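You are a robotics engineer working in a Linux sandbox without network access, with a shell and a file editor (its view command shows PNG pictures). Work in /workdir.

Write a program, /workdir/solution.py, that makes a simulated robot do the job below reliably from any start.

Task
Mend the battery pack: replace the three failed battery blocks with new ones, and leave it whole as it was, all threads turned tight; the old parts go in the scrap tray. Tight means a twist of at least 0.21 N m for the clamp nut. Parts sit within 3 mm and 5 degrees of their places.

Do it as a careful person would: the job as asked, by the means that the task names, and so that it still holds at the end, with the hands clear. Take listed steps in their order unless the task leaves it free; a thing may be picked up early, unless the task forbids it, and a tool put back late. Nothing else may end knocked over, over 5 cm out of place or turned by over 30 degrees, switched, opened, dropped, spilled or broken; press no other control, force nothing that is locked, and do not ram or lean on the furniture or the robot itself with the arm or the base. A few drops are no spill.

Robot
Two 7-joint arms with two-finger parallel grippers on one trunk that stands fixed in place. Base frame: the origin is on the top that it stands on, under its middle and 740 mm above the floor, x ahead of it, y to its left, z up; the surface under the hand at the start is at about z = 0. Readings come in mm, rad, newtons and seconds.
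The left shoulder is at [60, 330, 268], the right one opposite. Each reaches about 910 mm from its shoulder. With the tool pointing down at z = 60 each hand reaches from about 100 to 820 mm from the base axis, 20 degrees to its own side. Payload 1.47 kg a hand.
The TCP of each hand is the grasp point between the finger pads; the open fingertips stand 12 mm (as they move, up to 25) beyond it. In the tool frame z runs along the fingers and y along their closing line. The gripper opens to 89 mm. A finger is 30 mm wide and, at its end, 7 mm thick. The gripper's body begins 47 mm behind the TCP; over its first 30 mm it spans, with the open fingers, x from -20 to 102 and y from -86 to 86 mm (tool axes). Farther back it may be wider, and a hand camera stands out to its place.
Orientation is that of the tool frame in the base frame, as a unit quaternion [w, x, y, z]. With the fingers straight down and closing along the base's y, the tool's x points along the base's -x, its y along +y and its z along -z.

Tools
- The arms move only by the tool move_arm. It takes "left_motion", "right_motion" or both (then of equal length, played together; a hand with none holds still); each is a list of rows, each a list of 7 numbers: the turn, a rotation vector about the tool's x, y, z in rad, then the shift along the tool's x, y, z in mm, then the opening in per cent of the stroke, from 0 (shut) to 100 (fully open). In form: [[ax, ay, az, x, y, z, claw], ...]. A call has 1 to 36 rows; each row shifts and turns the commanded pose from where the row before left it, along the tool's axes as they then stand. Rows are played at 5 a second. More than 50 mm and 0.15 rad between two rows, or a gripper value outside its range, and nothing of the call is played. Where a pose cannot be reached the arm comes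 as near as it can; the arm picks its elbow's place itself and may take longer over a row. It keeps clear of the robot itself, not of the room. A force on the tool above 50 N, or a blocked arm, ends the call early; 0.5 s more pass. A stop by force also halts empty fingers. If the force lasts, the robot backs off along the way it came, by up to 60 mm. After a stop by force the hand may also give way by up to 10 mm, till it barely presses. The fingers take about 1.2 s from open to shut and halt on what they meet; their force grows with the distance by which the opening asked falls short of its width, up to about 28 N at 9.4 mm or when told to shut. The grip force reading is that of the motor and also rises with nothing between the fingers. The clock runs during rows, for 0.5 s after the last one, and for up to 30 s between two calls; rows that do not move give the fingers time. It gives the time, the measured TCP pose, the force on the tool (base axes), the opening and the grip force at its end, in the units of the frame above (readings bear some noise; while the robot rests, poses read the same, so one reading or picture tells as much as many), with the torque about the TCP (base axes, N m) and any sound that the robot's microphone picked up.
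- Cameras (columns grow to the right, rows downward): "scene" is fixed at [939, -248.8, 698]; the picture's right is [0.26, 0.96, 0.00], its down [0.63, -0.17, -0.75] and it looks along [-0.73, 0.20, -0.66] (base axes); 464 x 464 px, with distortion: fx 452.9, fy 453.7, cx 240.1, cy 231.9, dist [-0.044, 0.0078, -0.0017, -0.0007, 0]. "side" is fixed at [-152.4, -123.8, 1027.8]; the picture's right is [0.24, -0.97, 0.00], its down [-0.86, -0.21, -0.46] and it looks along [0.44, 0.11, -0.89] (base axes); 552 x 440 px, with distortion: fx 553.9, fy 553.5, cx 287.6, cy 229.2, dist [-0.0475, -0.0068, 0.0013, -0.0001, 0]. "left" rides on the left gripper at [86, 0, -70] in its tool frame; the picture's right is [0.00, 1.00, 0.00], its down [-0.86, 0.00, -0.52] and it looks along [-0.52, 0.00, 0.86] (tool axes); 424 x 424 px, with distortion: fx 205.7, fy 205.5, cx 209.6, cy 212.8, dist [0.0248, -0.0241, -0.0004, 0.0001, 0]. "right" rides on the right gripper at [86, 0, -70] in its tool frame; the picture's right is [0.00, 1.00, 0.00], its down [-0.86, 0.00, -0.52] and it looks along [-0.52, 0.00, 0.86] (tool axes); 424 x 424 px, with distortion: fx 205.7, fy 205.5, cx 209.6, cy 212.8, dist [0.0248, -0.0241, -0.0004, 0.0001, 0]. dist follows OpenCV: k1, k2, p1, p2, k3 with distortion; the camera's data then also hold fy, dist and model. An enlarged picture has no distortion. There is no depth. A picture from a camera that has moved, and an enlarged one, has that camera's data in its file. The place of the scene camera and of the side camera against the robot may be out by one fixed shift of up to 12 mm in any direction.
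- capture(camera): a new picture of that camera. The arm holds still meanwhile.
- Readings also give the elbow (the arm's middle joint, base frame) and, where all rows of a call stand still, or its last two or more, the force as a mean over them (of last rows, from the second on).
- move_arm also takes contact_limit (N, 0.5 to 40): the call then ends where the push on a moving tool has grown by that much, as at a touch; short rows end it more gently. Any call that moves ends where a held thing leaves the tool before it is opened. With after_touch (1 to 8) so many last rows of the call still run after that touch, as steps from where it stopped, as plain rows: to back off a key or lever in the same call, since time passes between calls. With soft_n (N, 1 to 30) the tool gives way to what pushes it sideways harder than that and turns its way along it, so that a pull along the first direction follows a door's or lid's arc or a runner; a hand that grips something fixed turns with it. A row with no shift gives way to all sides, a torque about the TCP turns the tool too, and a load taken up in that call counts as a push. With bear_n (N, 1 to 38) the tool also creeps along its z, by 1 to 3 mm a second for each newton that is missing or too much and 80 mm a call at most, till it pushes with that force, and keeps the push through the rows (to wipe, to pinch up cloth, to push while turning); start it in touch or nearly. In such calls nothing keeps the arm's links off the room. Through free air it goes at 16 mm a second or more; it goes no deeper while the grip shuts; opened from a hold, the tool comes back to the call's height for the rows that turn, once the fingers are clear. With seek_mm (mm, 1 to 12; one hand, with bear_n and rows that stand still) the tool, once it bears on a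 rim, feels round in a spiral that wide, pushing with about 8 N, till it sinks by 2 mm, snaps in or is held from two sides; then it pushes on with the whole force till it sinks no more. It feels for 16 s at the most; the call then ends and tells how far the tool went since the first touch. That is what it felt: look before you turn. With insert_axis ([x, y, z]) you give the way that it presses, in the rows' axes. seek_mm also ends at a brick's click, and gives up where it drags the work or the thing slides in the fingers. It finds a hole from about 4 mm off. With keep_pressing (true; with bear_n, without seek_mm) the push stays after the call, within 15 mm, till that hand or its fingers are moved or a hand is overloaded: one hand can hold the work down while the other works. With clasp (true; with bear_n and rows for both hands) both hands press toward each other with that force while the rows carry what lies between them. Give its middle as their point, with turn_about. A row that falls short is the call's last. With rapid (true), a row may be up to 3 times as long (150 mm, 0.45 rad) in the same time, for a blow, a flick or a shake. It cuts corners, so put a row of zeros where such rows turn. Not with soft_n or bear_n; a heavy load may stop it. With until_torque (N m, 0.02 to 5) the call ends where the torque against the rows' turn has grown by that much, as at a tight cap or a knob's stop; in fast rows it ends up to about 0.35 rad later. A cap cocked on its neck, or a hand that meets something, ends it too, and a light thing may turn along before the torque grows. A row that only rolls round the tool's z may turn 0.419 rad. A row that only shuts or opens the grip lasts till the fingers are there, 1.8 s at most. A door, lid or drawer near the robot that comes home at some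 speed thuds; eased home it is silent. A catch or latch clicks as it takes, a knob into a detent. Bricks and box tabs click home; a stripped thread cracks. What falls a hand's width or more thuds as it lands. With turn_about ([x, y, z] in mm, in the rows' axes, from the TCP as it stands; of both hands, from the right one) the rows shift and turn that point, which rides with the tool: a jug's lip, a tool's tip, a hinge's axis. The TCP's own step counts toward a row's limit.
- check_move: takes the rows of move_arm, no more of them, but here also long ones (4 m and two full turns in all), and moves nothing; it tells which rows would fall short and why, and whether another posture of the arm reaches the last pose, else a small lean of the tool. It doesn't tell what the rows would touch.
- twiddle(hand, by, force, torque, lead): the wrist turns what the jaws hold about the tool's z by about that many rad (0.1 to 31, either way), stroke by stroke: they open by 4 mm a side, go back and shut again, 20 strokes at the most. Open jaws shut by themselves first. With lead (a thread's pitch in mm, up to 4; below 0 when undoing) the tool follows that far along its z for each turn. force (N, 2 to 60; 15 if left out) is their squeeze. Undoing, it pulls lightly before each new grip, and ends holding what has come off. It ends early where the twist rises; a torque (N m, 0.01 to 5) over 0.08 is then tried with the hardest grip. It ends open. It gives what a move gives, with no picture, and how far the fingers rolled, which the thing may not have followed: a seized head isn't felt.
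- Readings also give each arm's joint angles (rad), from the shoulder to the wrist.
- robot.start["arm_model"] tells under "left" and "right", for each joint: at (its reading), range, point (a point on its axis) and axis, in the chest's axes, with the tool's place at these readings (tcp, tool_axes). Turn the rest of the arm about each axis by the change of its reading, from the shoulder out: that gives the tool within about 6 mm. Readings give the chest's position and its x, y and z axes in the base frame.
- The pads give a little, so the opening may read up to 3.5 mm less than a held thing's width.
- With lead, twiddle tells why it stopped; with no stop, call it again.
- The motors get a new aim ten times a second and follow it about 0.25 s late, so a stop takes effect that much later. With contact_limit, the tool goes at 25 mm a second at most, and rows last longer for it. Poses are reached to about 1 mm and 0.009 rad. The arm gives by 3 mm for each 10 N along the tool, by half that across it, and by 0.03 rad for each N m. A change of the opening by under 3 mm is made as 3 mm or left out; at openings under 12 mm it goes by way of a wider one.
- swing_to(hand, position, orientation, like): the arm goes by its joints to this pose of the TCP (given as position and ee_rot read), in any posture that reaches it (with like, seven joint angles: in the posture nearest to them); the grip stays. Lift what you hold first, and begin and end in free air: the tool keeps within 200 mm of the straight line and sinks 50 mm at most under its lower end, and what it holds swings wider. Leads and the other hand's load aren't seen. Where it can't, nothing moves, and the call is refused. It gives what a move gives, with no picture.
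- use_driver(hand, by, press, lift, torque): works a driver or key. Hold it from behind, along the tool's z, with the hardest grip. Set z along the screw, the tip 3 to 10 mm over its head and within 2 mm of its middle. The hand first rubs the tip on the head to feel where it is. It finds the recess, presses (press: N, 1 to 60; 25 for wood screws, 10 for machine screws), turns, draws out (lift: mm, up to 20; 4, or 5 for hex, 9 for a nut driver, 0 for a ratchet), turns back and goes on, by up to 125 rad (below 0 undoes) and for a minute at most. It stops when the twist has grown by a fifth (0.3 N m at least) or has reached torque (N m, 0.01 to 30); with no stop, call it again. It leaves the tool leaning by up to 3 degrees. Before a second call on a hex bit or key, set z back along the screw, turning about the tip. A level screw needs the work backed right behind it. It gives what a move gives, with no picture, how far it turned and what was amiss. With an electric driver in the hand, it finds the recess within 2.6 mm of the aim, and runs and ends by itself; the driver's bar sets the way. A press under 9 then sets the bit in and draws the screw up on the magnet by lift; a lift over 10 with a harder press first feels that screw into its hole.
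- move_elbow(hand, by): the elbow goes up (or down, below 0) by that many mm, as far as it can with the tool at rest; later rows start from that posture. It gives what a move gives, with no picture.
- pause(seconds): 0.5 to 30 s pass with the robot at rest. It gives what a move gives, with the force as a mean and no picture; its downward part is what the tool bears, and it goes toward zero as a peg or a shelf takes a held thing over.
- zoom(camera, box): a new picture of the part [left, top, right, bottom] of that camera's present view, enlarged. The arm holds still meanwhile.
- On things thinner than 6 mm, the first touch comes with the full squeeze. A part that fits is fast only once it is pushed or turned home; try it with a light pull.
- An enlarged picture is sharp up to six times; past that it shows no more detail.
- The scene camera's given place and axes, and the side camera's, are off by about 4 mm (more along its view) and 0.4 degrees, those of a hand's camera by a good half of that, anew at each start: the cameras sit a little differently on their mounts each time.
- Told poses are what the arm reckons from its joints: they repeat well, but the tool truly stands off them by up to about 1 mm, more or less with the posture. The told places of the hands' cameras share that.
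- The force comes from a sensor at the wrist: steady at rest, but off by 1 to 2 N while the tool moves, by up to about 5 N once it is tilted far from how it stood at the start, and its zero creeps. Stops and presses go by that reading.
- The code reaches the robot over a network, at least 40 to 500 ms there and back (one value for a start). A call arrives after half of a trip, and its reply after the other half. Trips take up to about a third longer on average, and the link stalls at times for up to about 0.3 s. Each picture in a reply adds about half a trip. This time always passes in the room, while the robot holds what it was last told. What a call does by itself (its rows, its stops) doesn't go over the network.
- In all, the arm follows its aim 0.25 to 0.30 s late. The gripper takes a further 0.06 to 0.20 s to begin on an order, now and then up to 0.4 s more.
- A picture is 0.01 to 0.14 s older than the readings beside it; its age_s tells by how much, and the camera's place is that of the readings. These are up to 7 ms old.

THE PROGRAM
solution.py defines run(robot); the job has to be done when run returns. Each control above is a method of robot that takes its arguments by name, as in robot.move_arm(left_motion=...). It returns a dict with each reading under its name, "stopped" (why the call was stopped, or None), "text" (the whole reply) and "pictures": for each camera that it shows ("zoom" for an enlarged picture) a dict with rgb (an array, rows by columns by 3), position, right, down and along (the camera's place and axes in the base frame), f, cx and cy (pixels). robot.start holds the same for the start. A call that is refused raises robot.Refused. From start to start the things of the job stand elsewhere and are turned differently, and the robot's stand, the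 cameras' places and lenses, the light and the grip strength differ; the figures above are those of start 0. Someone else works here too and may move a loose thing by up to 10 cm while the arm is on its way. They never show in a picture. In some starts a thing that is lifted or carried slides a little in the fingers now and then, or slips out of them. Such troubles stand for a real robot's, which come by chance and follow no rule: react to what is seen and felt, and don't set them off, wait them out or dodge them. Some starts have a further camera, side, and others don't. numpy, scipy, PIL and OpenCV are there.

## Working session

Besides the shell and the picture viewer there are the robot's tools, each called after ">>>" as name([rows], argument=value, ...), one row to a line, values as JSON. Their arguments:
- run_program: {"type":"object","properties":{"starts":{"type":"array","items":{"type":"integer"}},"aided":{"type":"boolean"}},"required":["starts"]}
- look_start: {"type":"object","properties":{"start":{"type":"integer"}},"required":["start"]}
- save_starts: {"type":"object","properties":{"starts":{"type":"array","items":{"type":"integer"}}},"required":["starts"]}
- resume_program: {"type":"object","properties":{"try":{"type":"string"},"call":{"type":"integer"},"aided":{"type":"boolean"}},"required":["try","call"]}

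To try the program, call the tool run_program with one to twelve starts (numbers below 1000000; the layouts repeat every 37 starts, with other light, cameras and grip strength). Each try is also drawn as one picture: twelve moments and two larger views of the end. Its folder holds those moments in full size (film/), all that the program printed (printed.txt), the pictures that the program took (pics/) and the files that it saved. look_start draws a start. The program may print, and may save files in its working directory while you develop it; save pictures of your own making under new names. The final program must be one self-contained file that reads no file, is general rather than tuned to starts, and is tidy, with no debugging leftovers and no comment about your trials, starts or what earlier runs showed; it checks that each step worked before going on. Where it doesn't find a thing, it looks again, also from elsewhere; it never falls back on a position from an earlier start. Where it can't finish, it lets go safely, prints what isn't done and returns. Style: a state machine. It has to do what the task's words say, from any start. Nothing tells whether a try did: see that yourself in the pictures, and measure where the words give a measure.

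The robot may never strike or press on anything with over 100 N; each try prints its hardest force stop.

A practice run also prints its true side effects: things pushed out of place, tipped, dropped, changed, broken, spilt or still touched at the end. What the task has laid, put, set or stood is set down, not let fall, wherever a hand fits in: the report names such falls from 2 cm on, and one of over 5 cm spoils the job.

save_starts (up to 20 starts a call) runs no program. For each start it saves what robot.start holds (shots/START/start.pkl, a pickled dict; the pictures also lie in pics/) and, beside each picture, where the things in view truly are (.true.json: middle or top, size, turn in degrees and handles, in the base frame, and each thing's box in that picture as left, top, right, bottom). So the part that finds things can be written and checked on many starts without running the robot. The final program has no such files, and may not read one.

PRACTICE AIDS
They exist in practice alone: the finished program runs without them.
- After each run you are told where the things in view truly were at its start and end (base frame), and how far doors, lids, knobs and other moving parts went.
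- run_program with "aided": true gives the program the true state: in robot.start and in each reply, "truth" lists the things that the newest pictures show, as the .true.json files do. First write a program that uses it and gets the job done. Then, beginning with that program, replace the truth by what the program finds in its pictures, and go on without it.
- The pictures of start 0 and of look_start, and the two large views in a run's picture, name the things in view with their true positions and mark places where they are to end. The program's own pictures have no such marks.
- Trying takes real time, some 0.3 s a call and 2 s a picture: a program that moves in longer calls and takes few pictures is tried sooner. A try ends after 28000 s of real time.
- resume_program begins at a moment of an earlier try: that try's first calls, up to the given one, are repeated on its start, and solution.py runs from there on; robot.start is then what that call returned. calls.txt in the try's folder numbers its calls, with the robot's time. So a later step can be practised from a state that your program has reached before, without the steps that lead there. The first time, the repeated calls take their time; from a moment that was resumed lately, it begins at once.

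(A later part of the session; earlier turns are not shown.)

>>> run_program(starts=[20,21,22,23,24,25,26,27,28,29,30,31])

```text
start 20: the program ran to its end; ended at 1191 s after 681 calls; force stops 0; side effects: none; picture: runs/048_start20/film.png
truly, at the start (base frame, mm): battery block middle [408.0, 316.0, 33.0], turned 81.0 degrees; battery block middle [365.0, 53.0, 39.0], turned -90.0 degrees; battery block middle [467.0, 188.0, 33.0], turned 170.0 degrees; battery block middle [365.0, -31.0, 39.0], turned -90.0 degrees; battery block middle [365.0, -73.0, 39.0], turned -90.0 degrees; battery block middle [344.0, 442.0, 33.0], turned 157.0 degrees; clamp bar middle [365.0, -10.0, 80.0], turned -90.0 degrees; red bus bar middle [403.0, -10.0, 84.0], turned -90.0 degrees; black bus bar middle [327.0, -10.0, 84.0], turned -90.0 degrees; clamp nut middle [365.0, 130.0, 91.0], turned -90.0 degrees; clamp nut middle [365.0, -150.0, 91.0], turned -90.0 degrees; failed battery block middle [365.0, 95.0, 39.0], turned -90.0 degrees; failed battery block middle [365.0, 11.0, 39.0], turned -90.0 degrees; failed battery block middle [365.0, -115.0, 39.0], turned -90.0 degrees; scrap tray top [345.0, -340.0, 4.0], turned -90.0 degrees; scrap tray middle [345.0, -340.0, 20.0], turned -90.0 degrees
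truly, at the end (base frame, mm): battery block middle [365.0, 12.0, 39.0], turned -90.0 degrees; battery block middle [364.0, 53.0, 39.0], turned -90.0 degrees; battery block middle [365.0, -114.0, 39.0], turned -90.0 degrees; battery block middle [364.0, -31.0, 39.0], turned -90.0 degrees; battery block middle [364.0, -73.0, 39.0], turned -90.0 degrees; battery block middle [365.0, 95.0, 39.0], turned -90.0 degrees; clamp bar middle [364.0, -9.0, 80.0], turned -90.0 degrees; red bus bar middle [402.0, -10.0, 84.0], turned -90.0 degrees; black bus bar middle [326.0, -10.0, 84.0], turned -90.0 degrees; clamp nut middle [365.0, 130.0, 91.0], turned 85.0 degrees; clamp nut middle [364.0, -150.0, 91.0], turned -162.0 degrees; failed battery block middle [401.0, -409.0, 37.0], turned -90.0 degrees; failed battery block middle [289.0, -270.0, 37.0], turned 90.0 degrees; failed battery block middle [435.0, -306.0, 37.0], turned 180.0 degrees; scrap tray top [345.0, -340.0, 4.0], turned -90.0 degrees; scrap tray middle [345.0, -340.0, 20.0], turned -90.0 degrees
FIT_BAR: the black bus bar does not go into its place
The pack is mended.

start 21: the program ran to its end; ended at 1174 s after 679 calls; force stops 0; side effects: none; picture: runs/048_start21/film.png
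truly, at the start (base frame, mm): battery block middle [446.0, 142.0, 33.0], turned -78.0 degrees; battery block middle [365.0, 3.0, 39.0], turned -90.0 degrees; battery block middle [250.0, 218.0, 33.0], turned -124.0 degrees; battery block middle [365.0, -81.0, 39.0], turned -90.0 degrees; battery block middle [365.0, -123.0, 39.0], turned -90.0 degrees; battery block middle [429.0, 350.0, 33.0], turned -124.0 degrees; clamp bar middle [365.0, -60.0, 80.0], turned -90.0 degrees; red bus bar middle [403.0, -60.0, 84.0], turned -90.0 degrees; black bus bar middle [327.0, -60.0, 84.0], turned -90.0 degrees; clamp nut middle [365.0, 80.0, 91.0], turned -90.0 degrees; clamp nut middle [365.0, -200.0, 91.0], turned -90.0 degrees; failed battery block middle [365.0, 45.0, 39.0], turned -90.0 degrees; failed battery block middle [365.0, -39.0, 39.0], turned -90.0 degrees; failed battery block middle [365.0, -165.0, 39.0], turned -90.0 degrees; scrap tray top [345.0, -390.0, 4.0], turned -90.0 degrees; battery cradle middle [365.0, -60.0, 43.0], turned -90.0 degrees
truly, at the end (base frame, mm): battery block middle [365.0, -164.0, 39.0], turned -90.0 degrees; battery block middle [365.0, 4.0, 39.0], turned -90.0 degrees; battery block middle [365.0, 46.0, 39.0], turned -90.0 degrees; battery block middle [365.0, -81.0, 39.0], turned -90.0 degrees; battery block middle [365.0, -123.0, 39.0], turned -90.0 degrees; battery block middle [365.0, -38.0, 39.0], turned -90.0 degrees; clamp bar middle [364.0, -60.0, 80.0], turned -90.0 degrees; red bus bar middle [403.0, -60.0, 84.0], turned -90.0 degrees; black bus bar middle [327.0, -59.0, 84.0], turned -90.0 degrees; clamp nut middle [365.0, 81.0, 91.0], turned 78.0 degrees; clamp nut middle [364.0, -199.0, 91.0], turned -64.0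 degrees; failed battery block middle [401.0, -459.0, 37.0], turned -91.0 degrees; failed battery block middle [291.0, -321.0, 37.0], turned -90.0 degrees; failed battery block middle [439.0, -358.0, 37.0], turned 180.0 degrees; scrap tray top [345.0, -390.0, 4.0], turned -90.0 degrees; scrap tray middle [345.0, -390.0, 20.0], turned -90.0 degrees
FIT_BLOCK: the new block slipped out of the fingers
The pack is mended.

start 22: the program ran to its end; ended at 1130 s after 575 calls; force stops 0; side effects: none; picture: runs/048_start22/film.png
truly, at the start (base frame, mm): battery block middle [294.0, 272.0, 33.0], turned -55.0 degrees; battery block middle [315.0, 103.0, 39.0], turned -90.0 degrees; battery block middle [110.0, 95.0, 33.0], turned 119.0 degrees; battery block middle [315.0, 19.0, 39.0], turned -90.0 degrees; battery block middle [315.0, -23.0, 39.0], turned -90.0 degrees; battery block middle [217.0, 348.0, 33.0], turned 178.0 degrees; clamp bar middle [315.0, 40.0, 80.0], turned -90.0 degrees; red bus bar middle [353.0, 40.0, 84.0], turned -90.0 degrees; black bus bar middle [277.0, 40.0, 84.0], turned -90.0 degrees; clamp nut middle [315.0, 180.0, 91.0], turned -90.0 degrees; clamp nut middle [315.0, -100.0, 91.0], turned -90.0 degrees; failed battery block middle [315.0, 145.0, 39.0], turned -90.0 degrees; failed battery block middle [315.0, 61.0, 39.0], turned -90.0 degrees; failed battery block middle [315.0, -65.0, 39.0], turned -90.0 degrees; scrap tray top [295.0, -290.0, 4.0], turned -90.0 degrees; leaflet middle [511.0, 135.0, 133.0], turned -87.0 degrees
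truly, at the end (base frame, mm): battery block middle [314.0, 146.0, 39.0], turned -90.0 degrees; battery block middle [315.0, 103.0, 39.0], turned -90.0 degrees; battery block middle [315.0, -65.0, 39.0], turned -90.0 degrees; battery block middle [315.0, 19.0, 39.0], turned -90.0 degrees; battery block middle [315.0, -23.0, 39.0], turned -90.0 degrees; battery block middle [316.0, 61.0, 39.0], turned -90.0 degrees; clamp bar middle [314.0, 41.0, 80.0], turned -90.0 degrees; red bus bar middle [353.0, 40.0, 84.0], turned -90.0 degrees; black bus bar middle [277.0, 40.0, 84.0], turned -90.0 degrees; clamp nut middle [315.0, 180.0, 91.0], turned -107.0 degrees; clamp nut middle [315.0, -100.0, 91.0], turned -175.0 degrees; failed battery block middle [266.0, -221.0, 37.0], turned -90.0 degrees; failed battery block middle [352.0, -362.0, 37.0], turned -90.0 degrees; failed battery block middle [386.0, -256.0, 37.0], turned 180.0 degrees; scrap tray top [295.0, -290.0, 4.0], turned -90.0 degrees; scrap tray middle [295.0, -290.0, 20.0], turned -90.0 degrees
The pack is mended.

start 23: the program ran to its end; ended at 1065 s after 544 calls; force stops 0; side effects: none; picture: runs/048_start23/film.png
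truly, at the start (base frame, mm): battery block middle [230.0, 391.0, 33.0], turned -25.0 degrees; battery block middle [365.0, 3.0, 39.0], turned -90.0 degrees; battery block middle [370.0, 172.0, 33.0], turned -99.0 degrees; battery block middle [365.0, -81.0, 39.0], turned -90.0 degrees; battery block middle [365.0, -123.0, 39.0], turned -90.0 degrees; battery block middle [479.0, 372.0, 33.0], turned -162.0 degrees; clamp bar middle [365.0, -60.0, 80.0], turned -90.0 degrees; red bus bar middle [403.0, -60.0, 84.0], turned -90.0 degrees; black bus bar middle [327.0, -60.0, 84.0], turned -90.0 degrees; clamp nut middle [365.0, 80.0, 91.0], turned -90.0 degrees; clamp nut middle [365.0, -200.0, 91.0], turned -90.0 degrees; failed battery block middle [365.0, 45.0, 39.0], turned -90.0 degrees; failed battery block middle [365.0, -39.0, 39.0], turned -90.0 degrees; failed battery block middle [365.0, -165.0, 39.0], turned -90.0 degrees; scrap tray top [345.0, -390.0, 4.0], turned -90.0 degrees; scrap tray middle [345.0, -390.0, 20.0], turned -90.0 degrees
truly, at the end (base frame, mm): battery block middle [365.0, 45.0, 39.0], turned -89.0 degrees; battery block middle [365.0, 3.0, 39.0], turned -90.0 degrees; battery block middle [365.0, -38.0, 39.0], turned -90.0 degrees; battery block middle [365.0, -81.0, 39.0], turned -90.0 degrees; battery block middle [365.0, -123.0, 39.0], turned -90.0 degrees; battery block middle [365.0, -165.0, 39.0], turned -90.0 degrees; clamp bar middle [364.0, -61.0, 80.0], turned -90.0 degrees; red bus bar middle [403.0, -60.0, 84.0], turned -90.0 degrees; black bus bar middle [327.0, -60.0, 84.0], turned -90.0 degrees; clamp nut middle [365.0, 80.0, 91.0], turned 111.0 degrees; clamp nut middle [365.0, -200.0, 91.0], turned 178.0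 degrees; failed battery block middle [402.0, -460.0, 37.0], turned -90.0 degrees; failed battery block middle [291.0, -321.0, 37.0], turned 90.0 degrees; failed battery block middle [438.0, -356.0, 37.0], turned 180.0 degrees; scrap tray top [345.0, -390.0, 4.0], turned -90.0 degrees; scrap tray middle [345.0, -390.0, 20.0], turned -90.0 degrees
The pack is mended.

start 24: the program ran to its end; ended at 985 s after 522 calls; force stops 0; side effects: none; picture: runs/048_start24/film.png
truly, at the start (base frame, mm): battery block middle [470.0, 293.0, 33.0], turned -76.0 degrees; battery block middle [365.0, 103.0, 39.0], turned -90.0 degrees; battery block middle [314.0, 271.0, 33.0], turned 37.0 degrees; battery block middle [365.0, 19.0, 39.0], turned -90.0 degrees; battery block middle [365.0, -23.0, 39.0], turned -90.0 degrees; battery block middle [398.0, 417.0, 33.0], turned -149.0 degrees; clamp bar middle [365.0, 40.0, 80.0], turned -90.0 degrees; red bus bar middle [403.0, 40.0, 84.0], turned -90.0 degrees; black bus bar middle [327.0, 40.0, 84.0], turned -90.0 degrees; clamp nut middle [365.0, 180.0, 91.0], turned -90.0 degrees; clamp nut middle [365.0, -100.0, 91.0], turned -90.0 degrees; failed battery block middle [365.0, 145.0, 39.0], turned -90.0 degrees; failed battery block middle [365.0, 61.0, 39.0], turned -90.0 degrees; failed battery block middle [365.0, -65.0, 39.0], turned -90.0 degrees; scrap tray top [345.0, -290.0, 4.0], turned -90.0 degrees; leaflet middle [599.0, 19.0, 133.0], turned -84.0 degrees
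truly, at the end (base frame, mm): battery block middle [366.0, -65.0, 39.0], turned -90.0 degrees; battery block middle [365.0, 103.0, 39.0], turned -90.0 degrees; battery block middle [365.0, 61.0, 39.0], turned -90.0 degrees; battery block middle [365.0, 19.0, 39.0], turned -90.0 degrees; battery block middle [365.0, -23.0, 39.0], turned -90.0 degrees; battery block middle [365.0, 145.0, 39.0], turned -90.0 degrees; clamp bar middle [365.0, 40.0, 80.0], turned -90.0 degrees; red bus bar middle [403.0, 40.0, 84.0], turned -90.0 degrees; black bus bar middle [327.0, 40.0, 84.0], turned -90.0 degrees; clamp nut middle [365.0, 180.0, 91.0], turned 46.0 degrees; clamp nut middle [365.0, -100.0, 91.0], turned 130.0 degrees; failed battery block middle [401.0, -360.0, 37.0], turned -90.0 degrees; failed battery block middle [290.0, -220.0, 37.0], turned -90.0 degrees; failed battery block middle [434.0, -256.0, 37.0], turned -180.0 degrees; scrap tray top [345.0, -290.0, 4.0], turned -90.0 degrees; scrap tray middle [345.0, -290.0, 20.0], turned -90.0 degrees
The pack is mended.

start 25: the program ran to its end; ended at 1341 s after 789 calls; force stops 0; side effects: none; picture: runs/048_start25/film.png
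truly, at the start (base frame, mm): battery block middle [121.0, 152.0, 33.0], turned 77.0 degrees; battery block middle [315.0, 53.0, 39.0], turned -90.0 degrees; battery block middle [299.0, 363.0, 33.0], turned 107.0 degrees; battery block middle [315.0, -31.0, 39.0], turned -90.0 degrees; battery block middle [315.0, -73.0, 39.0], turned -90.0 degrees; battery block middle [272.0, 230.0, 33.0], turned -150.0 degrees; clamp bar middle [315.0, -10.0, 80.0], turned -90.0 degrees; red bus bar middle [353.0, -10.0, 84.0], turned -90.0 degrees; black bus bar middle [277.0, -10.0, 84.0], turned -90.0 degrees; clamp nut middle [315.0, 130.0, 91.0], turned -90.0 degrees; clamp nut middle [315.0, -150.0, 91.0], turned -90.0 degrees; failed battery block middle [315.0, 95.0, 39.0], turned -90.0 degrees; failed battery block middle [315.0, 11.0, 39.0], turned -90.0 degrees; failed battery block middle [315.0, -115.0, 39.0], turned -90.0 degrees; scrap tray top [295.0, -340.0, 4.0], turned -90.0 degrees; leaflet middle [543.0, 36.0, 133.0], turned -93.0 degrees
truly, at the end (base frame, mm): battery block middle [315.0, -116.0, 39.0], turned -90.0 degrees; battery block middle [315.0, 53.0, 39.0], turned -90.0 degrees; battery block middle [314.0, 94.0, 39.0], turned -90.0 degrees; battery block middle [315.0, -31.0, 39.0], turned -90.0 degrees; battery block middle [315.0, -73.0, 39.0], turned -90.0 degrees; battery block middle [315.0, 11.0, 39.0], turned -90.0 degrees; clamp bar middle [314.0, -11.0, 80.0], turned -90.0 degrees; red bus bar middle [353.0, -10.0, 84.0], turned -90.0 degrees; black bus bar middle [277.0, -10.0, 84.0], turned -90.0 degrees; clamp nut middle [315.0, 130.0, 91.0], turned -112.0 degrees; clamp nut middle [315.0, -150.0, 91.0], turned 158.0 degrees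; failed battery block middle [315.0, -271.0, 37.0], turned -90.0 degrees; failed battery block middle [351.0, -411.0, 37.0], turned -90.0 degrees; failed battery block middle [386.0, -309.0, 37.0], turned 180.0 degrees; scrap tray top [295.0, -340.0, 4.0], turned -90.0 degrees; scrap tray middle [295.0, -340.0, 20.0], turned -90.0 degrees
SCRAP_BLOCK: the failed block slipped out of the fingers
FIT_BLOCK: the new block slipped out of the fingers
START_NUT: the clamp nut slipped out of the fingers
The pack is mended.

start 26: the program ran to its end; ended at 1062 s after 534 calls; force stops 0; side effects: none; picture: runs/048_start26/film.png
truly, at the start (base frame, mm): battery block middle [150.0, 136.0, 33.0], turned -40.0 degrees; battery block middle [365.0, 53.0, 39.0], turned -90.0 degrees; battery block middle [265.0, 373.0, 33.0], turned 113.0 degrees; battery block middle [365.0, -31.0, 39.0], turned -90.0 degrees; battery block middle [365.0, -73.0, 39.0], turned -90.0 degrees; battery block middle [398.0, 344.0, 33.0], turned 8.0 degrees; clamp bar middle [365.0, -10.0, 80.0], turned -90.0 degrees; red bus bar middle [403.0, -10.0, 84.0], turned -90.0 degrees; black bus bar middle [327.0, -10.0, 84.0], turned -90.0 degrees; clamp nut middle [365.0, 130.0, 91.0], turned -90.0 degrees; clamp nut middle [365.0, -150.0, 91.0], turned -90.0 degrees; failed battery block middle [365.0, 95.0, 39.0], turned -90.0 degrees; failed battery block middle [365.0, 11.0, 39.0], turned -90.0 degrees; failed battery block middle [365.0, -115.0, 39.0], turned -90.0 degrees; scrap tray top [345.0, -340.0, 4.0], turned -90.0 degrees; scrap tray middle [345.0, -340.0, 20.0], turned -90.0 degrees
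truly, at the end (base frame, mm): battery block middle [365.0, 11.0, 39.0], turned -90.0 degrees; battery block middle [364.0, 53.0, 39.0], turned -90.0 degrees; battery block middle [365.0, -114.0, 39.0], turned -90.0 degrees; battery block middle [365.0, -31.0, 39.0], turned -90.0 degrees; battery block middle [365.0, -72.0, 39.0], turned -90.0 degrees; battery block middle [364.0, 95.0, 39.0], turned -90.0 degrees; clamp bar middle [364.0, -10.0, 80.0], turned -90.0 degrees; red bus bar middle [403.0, -10.0, 84.0], turned -90.0 degrees; black bus bar middle [327.0, -10.0, 84.0], turned -90.0 degrees; clamp nut middle [364.0, 130.0, 91.0], turned -60.0 degrees; clamp nut middle [365.0, -150.0, 91.0], turned 87.0 degrees; failed battery block middle [401.0, -409.0, 37.0], turned -90.0 degrees; failed battery block middle [290.0, -271.0, 37.0], turned -90.0 degrees; failed battery block middle [438.0, -310.0, 37.0], turned 180.0 degrees; scrap tray top [345.0, -340.0, 4.0], turned -90.0 degrees; scrap tray middle [345.0, -340.0, 20.0], turned -90.0 degrees
The pack is mended.

start 27: the program ran to its end; ended at 1236 s after 716 calls; force stops 0; side effects: none; picture: runs/048_start27/film.png
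truly, at the start (base frame, mm): battery block middle [248.0, 184.0, 33.0], turned 146.0 degrees; battery block middle [365.0, 3.0, 39.0], turned -90.0 degrees; battery block middle [360.0, 192.0, 33.0], turned -51.0 degrees; battery block middle [365.0, -81.0, 39.0], turned -90.0 degrees; battery block middle [365.0, -123.0, 39.0], turned -90.0 degrees; battery block middle [397.0, 392.0, 33.0], turned -150.0 degrees; clamp bar middle [365.0, -60.0, 80.0], turned -90.0 degrees; red bus bar middle [403.0, -60.0, 84.0], turned -90.0 degrees; black bus bar middle [327.0, -60.0, 84.0], turned -90.0 degrees; clamp nut middle [365.0, 80.0, 91.0], turned -90.0 degrees; clamp nut middle [365.0, -200.0, 91.0], turned -90.0 degrees; failed battery block middle [365.0, 45.0, 39.0], turned -90.0 degrees; failed battery block middle [365.0, -39.0, 39.0], turned -90.0 degrees; failed battery block middle [365.0, -165.0, 39.0], turned -90.0 degrees; scrap tray top [345.0, -390.0, 4.0], turned -90.0 degrees; leaflet middle [629.0, 12.0, 133.0], turned -94.0 degrees
truly, at the end (base frame, mm): battery block middle [365.0, -165.0, 39.0], turned -90.0 degrees; battery block middle [365.0, 4.0, 39.0], turned -90.0 degrees; battery block middle [365.0, -38.0, 39.0], turned -90.0 degrees; battery block middle [365.0, -81.0, 39.0], turned -90.0 degrees; battery block middle [365.0, -123.0, 39.0], turned -90.0 degrees; battery block middle [366.0, 46.0, 39.0], turned -90.0 degrees; clamp bar middle [364.0, -59.0, 80.0], turned -90.0 degrees; red bus bar middle [403.0, -60.0, 84.0], turned -90.0 degrees; black bus bar middle [327.0, -60.0, 84.0], turned -90.0 degrees; clamp nut middle [365.0, 80.0, 91.0], turned 138.0 degrees; clamp nut middle [365.0, -200.0, 91.0], turned -42.0 degrees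; failed battery block middle [400.0, -460.0, 37.0], turned -90.0 degrees; failed battery block middle [290.0, -320.0, 37.0], turned -90.0 degrees; failed battery block middle [435.0, -358.0, 37.0], turned 180.0 degrees; scrap tray top [345.0, -390.0, 4.0], turned -90.0 degrees; scrap tray middle [345.0, -390.0, 20.0], turned -90.0 degrees
SCRAP_BLOCK: the failed block slipped out of the fingers
FIT_BAR: the red bus bar does not go into its place
The pack is mended.

start 28: the program ran to its end; ended at 1074 s after 528 calls; force stops 0; side effects: none; picture: runs/048_start28/film.png
truly, at the start (base frame, mm): battery block middle [475.0, -101.0, 33.0], turned 176.0 degrees; battery block middle [365.0, -47.0, 39.0], turned -90.0 degrees; battery block middle [360.0, 129.0, 33.0], turned -106.0 degrees; battery block middle [365.0, -131.0, 39.0], turned -90.0 degrees; battery block middle [365.0, -173.0, 39.0], turned -90.0 degrees; battery block middle [259.0, 45.0, 33.0], turned 155.0 degrees; clamp bar middle [365.0, -110.0, 80.0], turned -90.0 degrees; red bus bar middle [403.0, -110.0, 84.0], turned -90.0 degrees; black bus bar middle [327.0, -110.0, 84.0], turned -90.0 degrees; clamp nut middle [365.0, 30.0, 91.0], turned -90.0 degrees; clamp nut middle [365.0, -250.0, 91.0], turned -90.0 degrees; failed battery block middle [365.0, -5.0, 39.0], turned -90.0 degrees; failed battery block middle [365.0, -89.0, 39.0], turned -90.0 degrees; failed battery block middle [365.0, -215.0, 39.0], turned -90.0 degrees; scrap tray top [345.0, -440.0, 4.0], turned -90.0 degrees; leaflet middle [626.0, -170.0, 133.0], turned -86.0 degrees
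truly, at the end (base frame, mm): battery block middle [364.0, -90.0, 39.0], turned -90.0 degrees; battery block middle [365.0, -47.0, 39.0], turned -90.0 degrees; battery block middle [364.0, -5.0, 39.0], turned -90.0 degrees; battery block middle [365.0, -131.0, 39.0], turned -90.0 degrees; battery block middle [365.0, -173.0, 39.0], turned -90.0 degrees; battery block middle [364.0, -216.0, 39.0], turned -90.0 degrees; clamp bar middle [364.0, -110.0, 80.0], turned -90.0 degrees; red bus bar middle [403.0, -110.0, 84.0], turned -90.0 degrees; black bus bar middle [327.0, -110.0, 84.0], turned -90.0 degrees; clamp nut middle [365.0, 30.0, 91.0], turned 105.0 degrees; clamp nut middle [365.0, -250.0, 91.0], turned 8.0 degrees; failed battery block middle [255.0, -475.0, 37.0], turned 180.0 degrees; failed battery block middle [290.0, -372.0, 37.0], turned -90.0 degrees; failed battery block middle [434.0, -409.0, 37.0], turned -180.0 degrees; scrap tray top [345.0, -440.0, 4.0], turned -90.0 degrees; scrap tray middle [345.0, -440.0, 20.0], turned -90.0 degrees
The pack is mended.

start 29: the program ran to its end; ended at 1020 s after 556 calls; force stops 0; side effects: none; picture: runs/048_start29/film.png
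truly, at the start (base frame, mm): battery block middle [428.0, 211.0, 33.0], turned 167.0 degrees; battery block middle [315.0, 103.0, 39.0], turned -90.0 degrees; battery block middle [341.0, 314.0, 33.0], turned -180.0 degrees; battery block middle [315.0, 19.0, 39.0], turned -90.0 degrees; battery block middle [315.0, -23.0, 39.0], turned -90.0 degrees; battery block middle [456.0, 516.0, 33.0], turned -58.0 degrees; clamp bar middle [315.0, 40.0, 80.0], turned -90.0 degrees; red bus bar middle [353.0, 40.0, 84.0], turned -90.0 degrees; black bus bar middle [277.0, 40.0, 84.0], turned -90.0 degrees; clamp nut middle [315.0, 180.0, 91.0], turned -90.0 degrees; clamp nut middle [315.0, -100.0, 91.0], turned -90.0 degrees; failed battery block middle [315.0, 145.0, 39.0], turned -90.0 degrees; failed battery block middle [315.0, 61.0, 39.0], turned -90.0 degrees; failed battery block middle [315.0, -65.0, 39.0], turned -90.0 degrees; scrap tray top [295.0, -290.0, 4.0], turned -90.0 degrees; leaflet middle [601.0, 81.0, 133.0], turned -90.0 degrees
truly, at the end (base frame, mm): battery block middle [315.0, -65.0, 39.0], turned -90.0 degrees; battery block middle [315.0, 103.0, 39.0], turned -90.0 degrees; battery block middle [314.0, 146.0, 39.0], turned -90.0 degrees; battery block middle [315.0, 19.0, 39.0], turned -90.0 degrees; battery block middle [315.0, -23.0, 39.0], turned -90.0 degrees; battery block middle [315.0, 62.0, 39.0], turned -90.0 degrees; clamp bar middle [314.0, 39.0, 80.0], turned -90.0 degrees; red bus bar middle [353.0, 40.0, 84.0], turned -90.0 degrees; black bus bar middle [277.0, 40.0, 84.0], turned -90.0 degrees; clamp nut middle [315.0, 180.0, 91.0], turned -114.0 degrees; clamp nut middle [315.0, -100.0, 91.0], turned 32.0 degrees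; failed battery block middle [260.0, -220.0, 37.0], turned -90.0 degrees; failed battery block middle [351.0, -360.0, 37.0], turned 90.0 degrees; failed battery block middle [386.0, -253.0, 37.0], turned -180.0 degrees; scrap tray top [295.0, -290.0, 4.0], turned -90.0 degrees; scrap tray middle [295.0, -290.0, 20.0], turned -90.0 degrees
The pack is mended.

start 30: the program ran to its end; ended at 1079 s after 554 calls; force stops 0; side effects: none; picture: runs/048_start30/film.png
truly, at the start (base frame, mm): battery block middle [380.0, 282.0, 33.0], turned 71.0 degrees; battery block middle [365.0, 53.0, 39.0], turned -90.0 degrees; battery block middle [170.0, 72.0, 33.0], turned -34.0 degrees; battery block middle [365.0, -31.0, 39.0], turned -90.0 degrees; battery block middle [365.0, -73.0, 39.0], turned -90.0 degrees; battery block middle [430.0, 395.0, 33.0], turned -153.0 degrees; clamp bar middle [365.0, -10.0, 80.0], turned -90.0 degrees; red bus bar middle [403.0, -10.0, 84.0], turned -90.0 degrees; black bus bar middle [327.0, -10.0, 84.0], turned -90.0 degrees; clamp nut middle [365.0, 130.0, 91.0], turned -90.0 degrees; clamp nut middle [365.0, -150.0, 91.0], turned -90.0 degrees; failed battery block middle [365.0, 95.0, 39.0], turned -90.0 degrees; failed battery block middle [365.0, 11.0, 39.0], turned -90.0 degrees; failed battery block middle [365.0, -115.0, 39.0], turned -90.0 degrees; scrap tray top [345.0, -340.0, 4.0], turned -90.0 degrees; leaflet middle [563.0, 87.0, 133.0], turned -88.0 degrees
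truly, at the end (base frame, mm): battery block middle [365.0, 95.0, 39.0], turned -90.0 degrees; battery block middle [365.0, 53.0, 39.0], turned -90.0 degrees; battery block middle [365.0, -114.0, 39.0], turned -90.0 degrees; battery block middle [365.0, -31.0, 39.0], turned -90.0 degrees; battery block middle [365.0, -73.0, 39.0], turned -90.0 degrees; battery block middle [365.0, 11.0, 39.0], turned -90.0 degrees; clamp bar middle [364.0, -9.0, 80.0], turned -90.0 degrees; red bus bar middle [403.0, -10.0, 84.0], turned -90.0 degrees; black bus bar middle [327.0, -10.0, 84.0], turned -90.0 degrees; clamp nut middle [365.0, 130.0, 91.0], turned 115.0 degrees; clamp nut middle [365.0, -150.0, 91.0], turned -13.0 degrees; failed battery block middle [401.0, -409.0, 37.0], turned -90.0 degrees; failed battery block middle [290.0, -270.0, 37.0], turned 90.0 degrees; failed battery block middle [434.0, -306.0, 37.0], turned 180.0 degrees; scrap tray top [345.0, -340.0, 4.0], turned -90.0 degrees; scrap tray middle [345.0, -340.0, 20.0], turned -90.0 degrees
The pack is mended.

start 31: the program ran to its end; ended at 1305 s after 748 calls; force stops 0; side effects: none; picture: runs/048_start31/film.png
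truly, at the start (base frame, mm): battery block middle [193.0, 180.0, 33.0], turned 162.0 degrees; battery block middle [315.0, 103.0, 39.0], turned -90.0 degrees; battery block middle [322.0, 464.0, 33.0], turned -63.0 degrees; battery block middle [315.0, 19.0, 39.0], turned -90.0 degrees; battery block middle [315.0, -23.0, 39.0], turned -90.0 degrees; battery block middle [332.0, 272.0, 33.0], turned -114.0 degrees; clamp bar middle [315.0, 40.0, 80.0], turned -90.0 degrees; red bus bar middle [353.0, 40.0, 84.0], turned -90.0 degrees; black bus bar middle [277.0, 40.0, 84.0], turned -90.0 degrees; clamp nut middle [315.0, 180.0, 91.0], turned -90.0 degrees; clamp nut middle [315.0, -100.0, 91.0], turned -90.0 degrees; failed battery block middle [315.0, 145.0, 39.0], turned -90.0 degrees; failed battery block middle [315.0, 61.0, 39.0], turned -90.0 degrees; failed battery block middle [315.0, -65.0, 39.0], turned -90.0 degrees; scrap tray top [295.0, -290.0, 4.0], turned -90.0 degrees; leaflet middle [548.0, 23.0, 133.0], turned -86.0 degrees
truly, at the end (base frame, mm): battery block middle [315.0, 61.0, 39.0], turned -90.0 degrees; battery block middle [315.0, 103.0, 39.0], turned -90.0 degrees; battery block middle [314.0, -65.0, 39.0], turned -90.0 degrees; battery block middle [315.0, 19.0, 39.0], turned -90.0 degrees; battery block middle [315.0, -23.0, 39.0], turned -90.0 degrees; battery block middle [314.0, 145.0, 39.0], turned -90.0 degrees; clamp bar middle [314.0, 40.0, 80.0], turned -90.0 degrees; red bus bar middle [353.0, 40.0, 84.0], turned -90.0 degrees; black bus bar middle [277.0, 40.0, 84.0], turned -90.0 degrees; clamp nut middle [315.0, 180.0, 91.0], turned -67.0 degrees; clamp nut middle [315.0, -100.0, 91.0], turned -110.0 degrees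; failed battery block middle [260.0, -219.0, 37.0], turned -90.0 degrees; failed battery block middle [350.0, -360.0, 37.0], turned -90.0 degrees; failed battery block middle [386.0, -253.0, 37.0], turned -180.0 degrees; scrap tray top [295.0, -290.0, 4.0], turned -90.0 degrees; scrap tray middle [295.0, -290.0, 20.0], turned -90.0 degrees
FIT_BLOCK: the new block slipped out of the fingers
The pack is mended.
```

View /workdir/runs/048_start25/film.png

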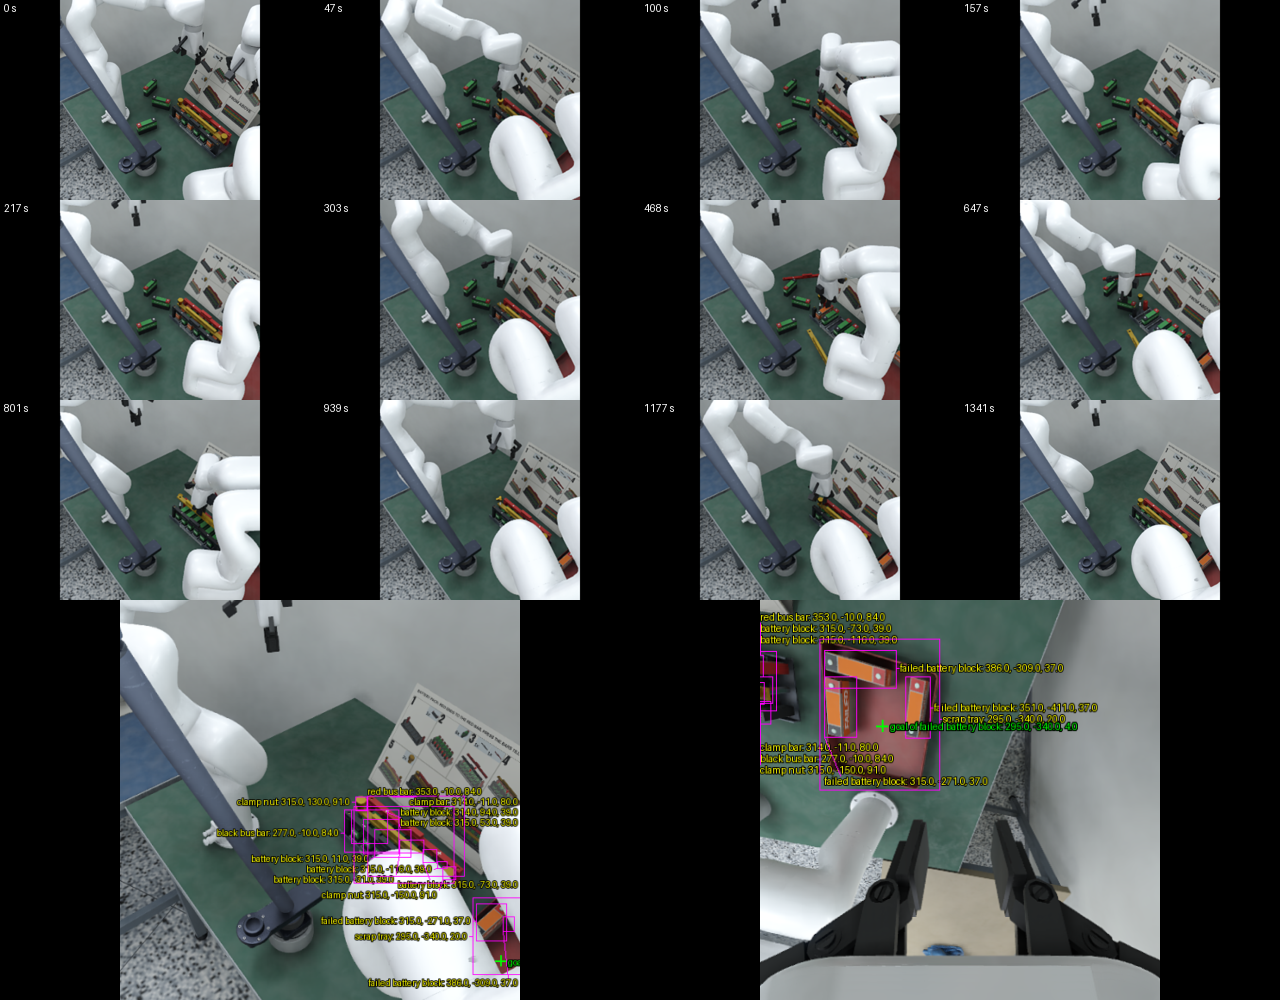

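```bash
cd /workdir && cp solution.py old/solution_final_048.py && cp -r src old/src_v2i; ls runs/048_start25; head -c 1500 runs/048_start25/calls.txt; echo; cat runs/048_start25/printed.txt
```

```text
calls.txt
film
film.png
pics
printed.txt
solution.py
1 2.4 s move_arm
2 2.5 s capture
3 4.3 s move_arm
4 4.4 s capture
5 10.3 s move_arm
6 10.4 s capture
7 16.2 s move_arm
8 16.3 s capture
9 29.2 s move_arm
10 35.9 s move_arm
11 36.0 s zoom
12 40.9 s move_arm
13 40.9 s zoom
14 43.2 s move_arm
15 43.3 s zoom
16 47.0 s move_arm
17 47.0 s zoom
18 49.4 s move_arm
19 49.5 s zoom
20 53.2 s move_arm
21 53.3 s zoom
22 55.6 s move_arm
23 55.6 s zoom
24 59.3 s move_arm
25 59.4 s zoom
26 60.7 s move_elbow
27 62.7 s move_arm
28 62.8 s zoom
29 68.7 s move_arm
30 77.1 s move_arm
31 77.2 s zoom
32 82.2 s move_arm
33 82.2 s zoom
34 84.5 s move_arm
35 84.6 s zoom
36 88.3 s move_arm
37 88.3 s zoom
38 90.6 s move_arm
39 90.7 s zoom
40 94.4 s move_arm
41 94.5 s zoom
42 96.7 s move_arm
43 96.8 s zoom
44 100.5 s move_arm
45 100.6 s zoom
46 102.9 s move_arm
47 102.9 s zoom
48 105.2 s move_arm
49 105.3 s zoom
50 114.9 s check_move
51 117.3 s move_arm
52 117.4 s zoom
53 118.5 s move_arm
54 119.3 s move_arm
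55 120.1 s move_arm
56 121.5 s move_arm
57 124.7 s move_arm
58 127.2 s move_arm
59 130.2 s move_arm
60 131.4 s move_arm
61 134.4 s move_arm
62 136.5 s move_arm
63 139.5 s move_arm
64 140.9 s move_arm
65 143.9 s move_arm
66 145.1 s move_arm
67 148.1 s move_arm
68 149.5 s move_arm
69 152.5 s move_arm
70 153.7 s move_arm
71 156.7 s move_arm
72 158.1 s move_arm
73 161.2 s move_arm
74 162.4 s move_arm
75 165.4 s move_arm
76 166.8 s move_arm
77 169.8 s move_arm
78 171.4 s move_arm
79 174.4 s move_arm
80 175.8 s move_arm
81 178.8 s move_arm
82 180.1 s move_
SCRAP_BLOCK: the failed block slipped out of the fingers
FIT_BLOCK: the new block slipped out of the fingers
START_NUT: the clamp nut slipped out of the fingers
The pack is mended.
```

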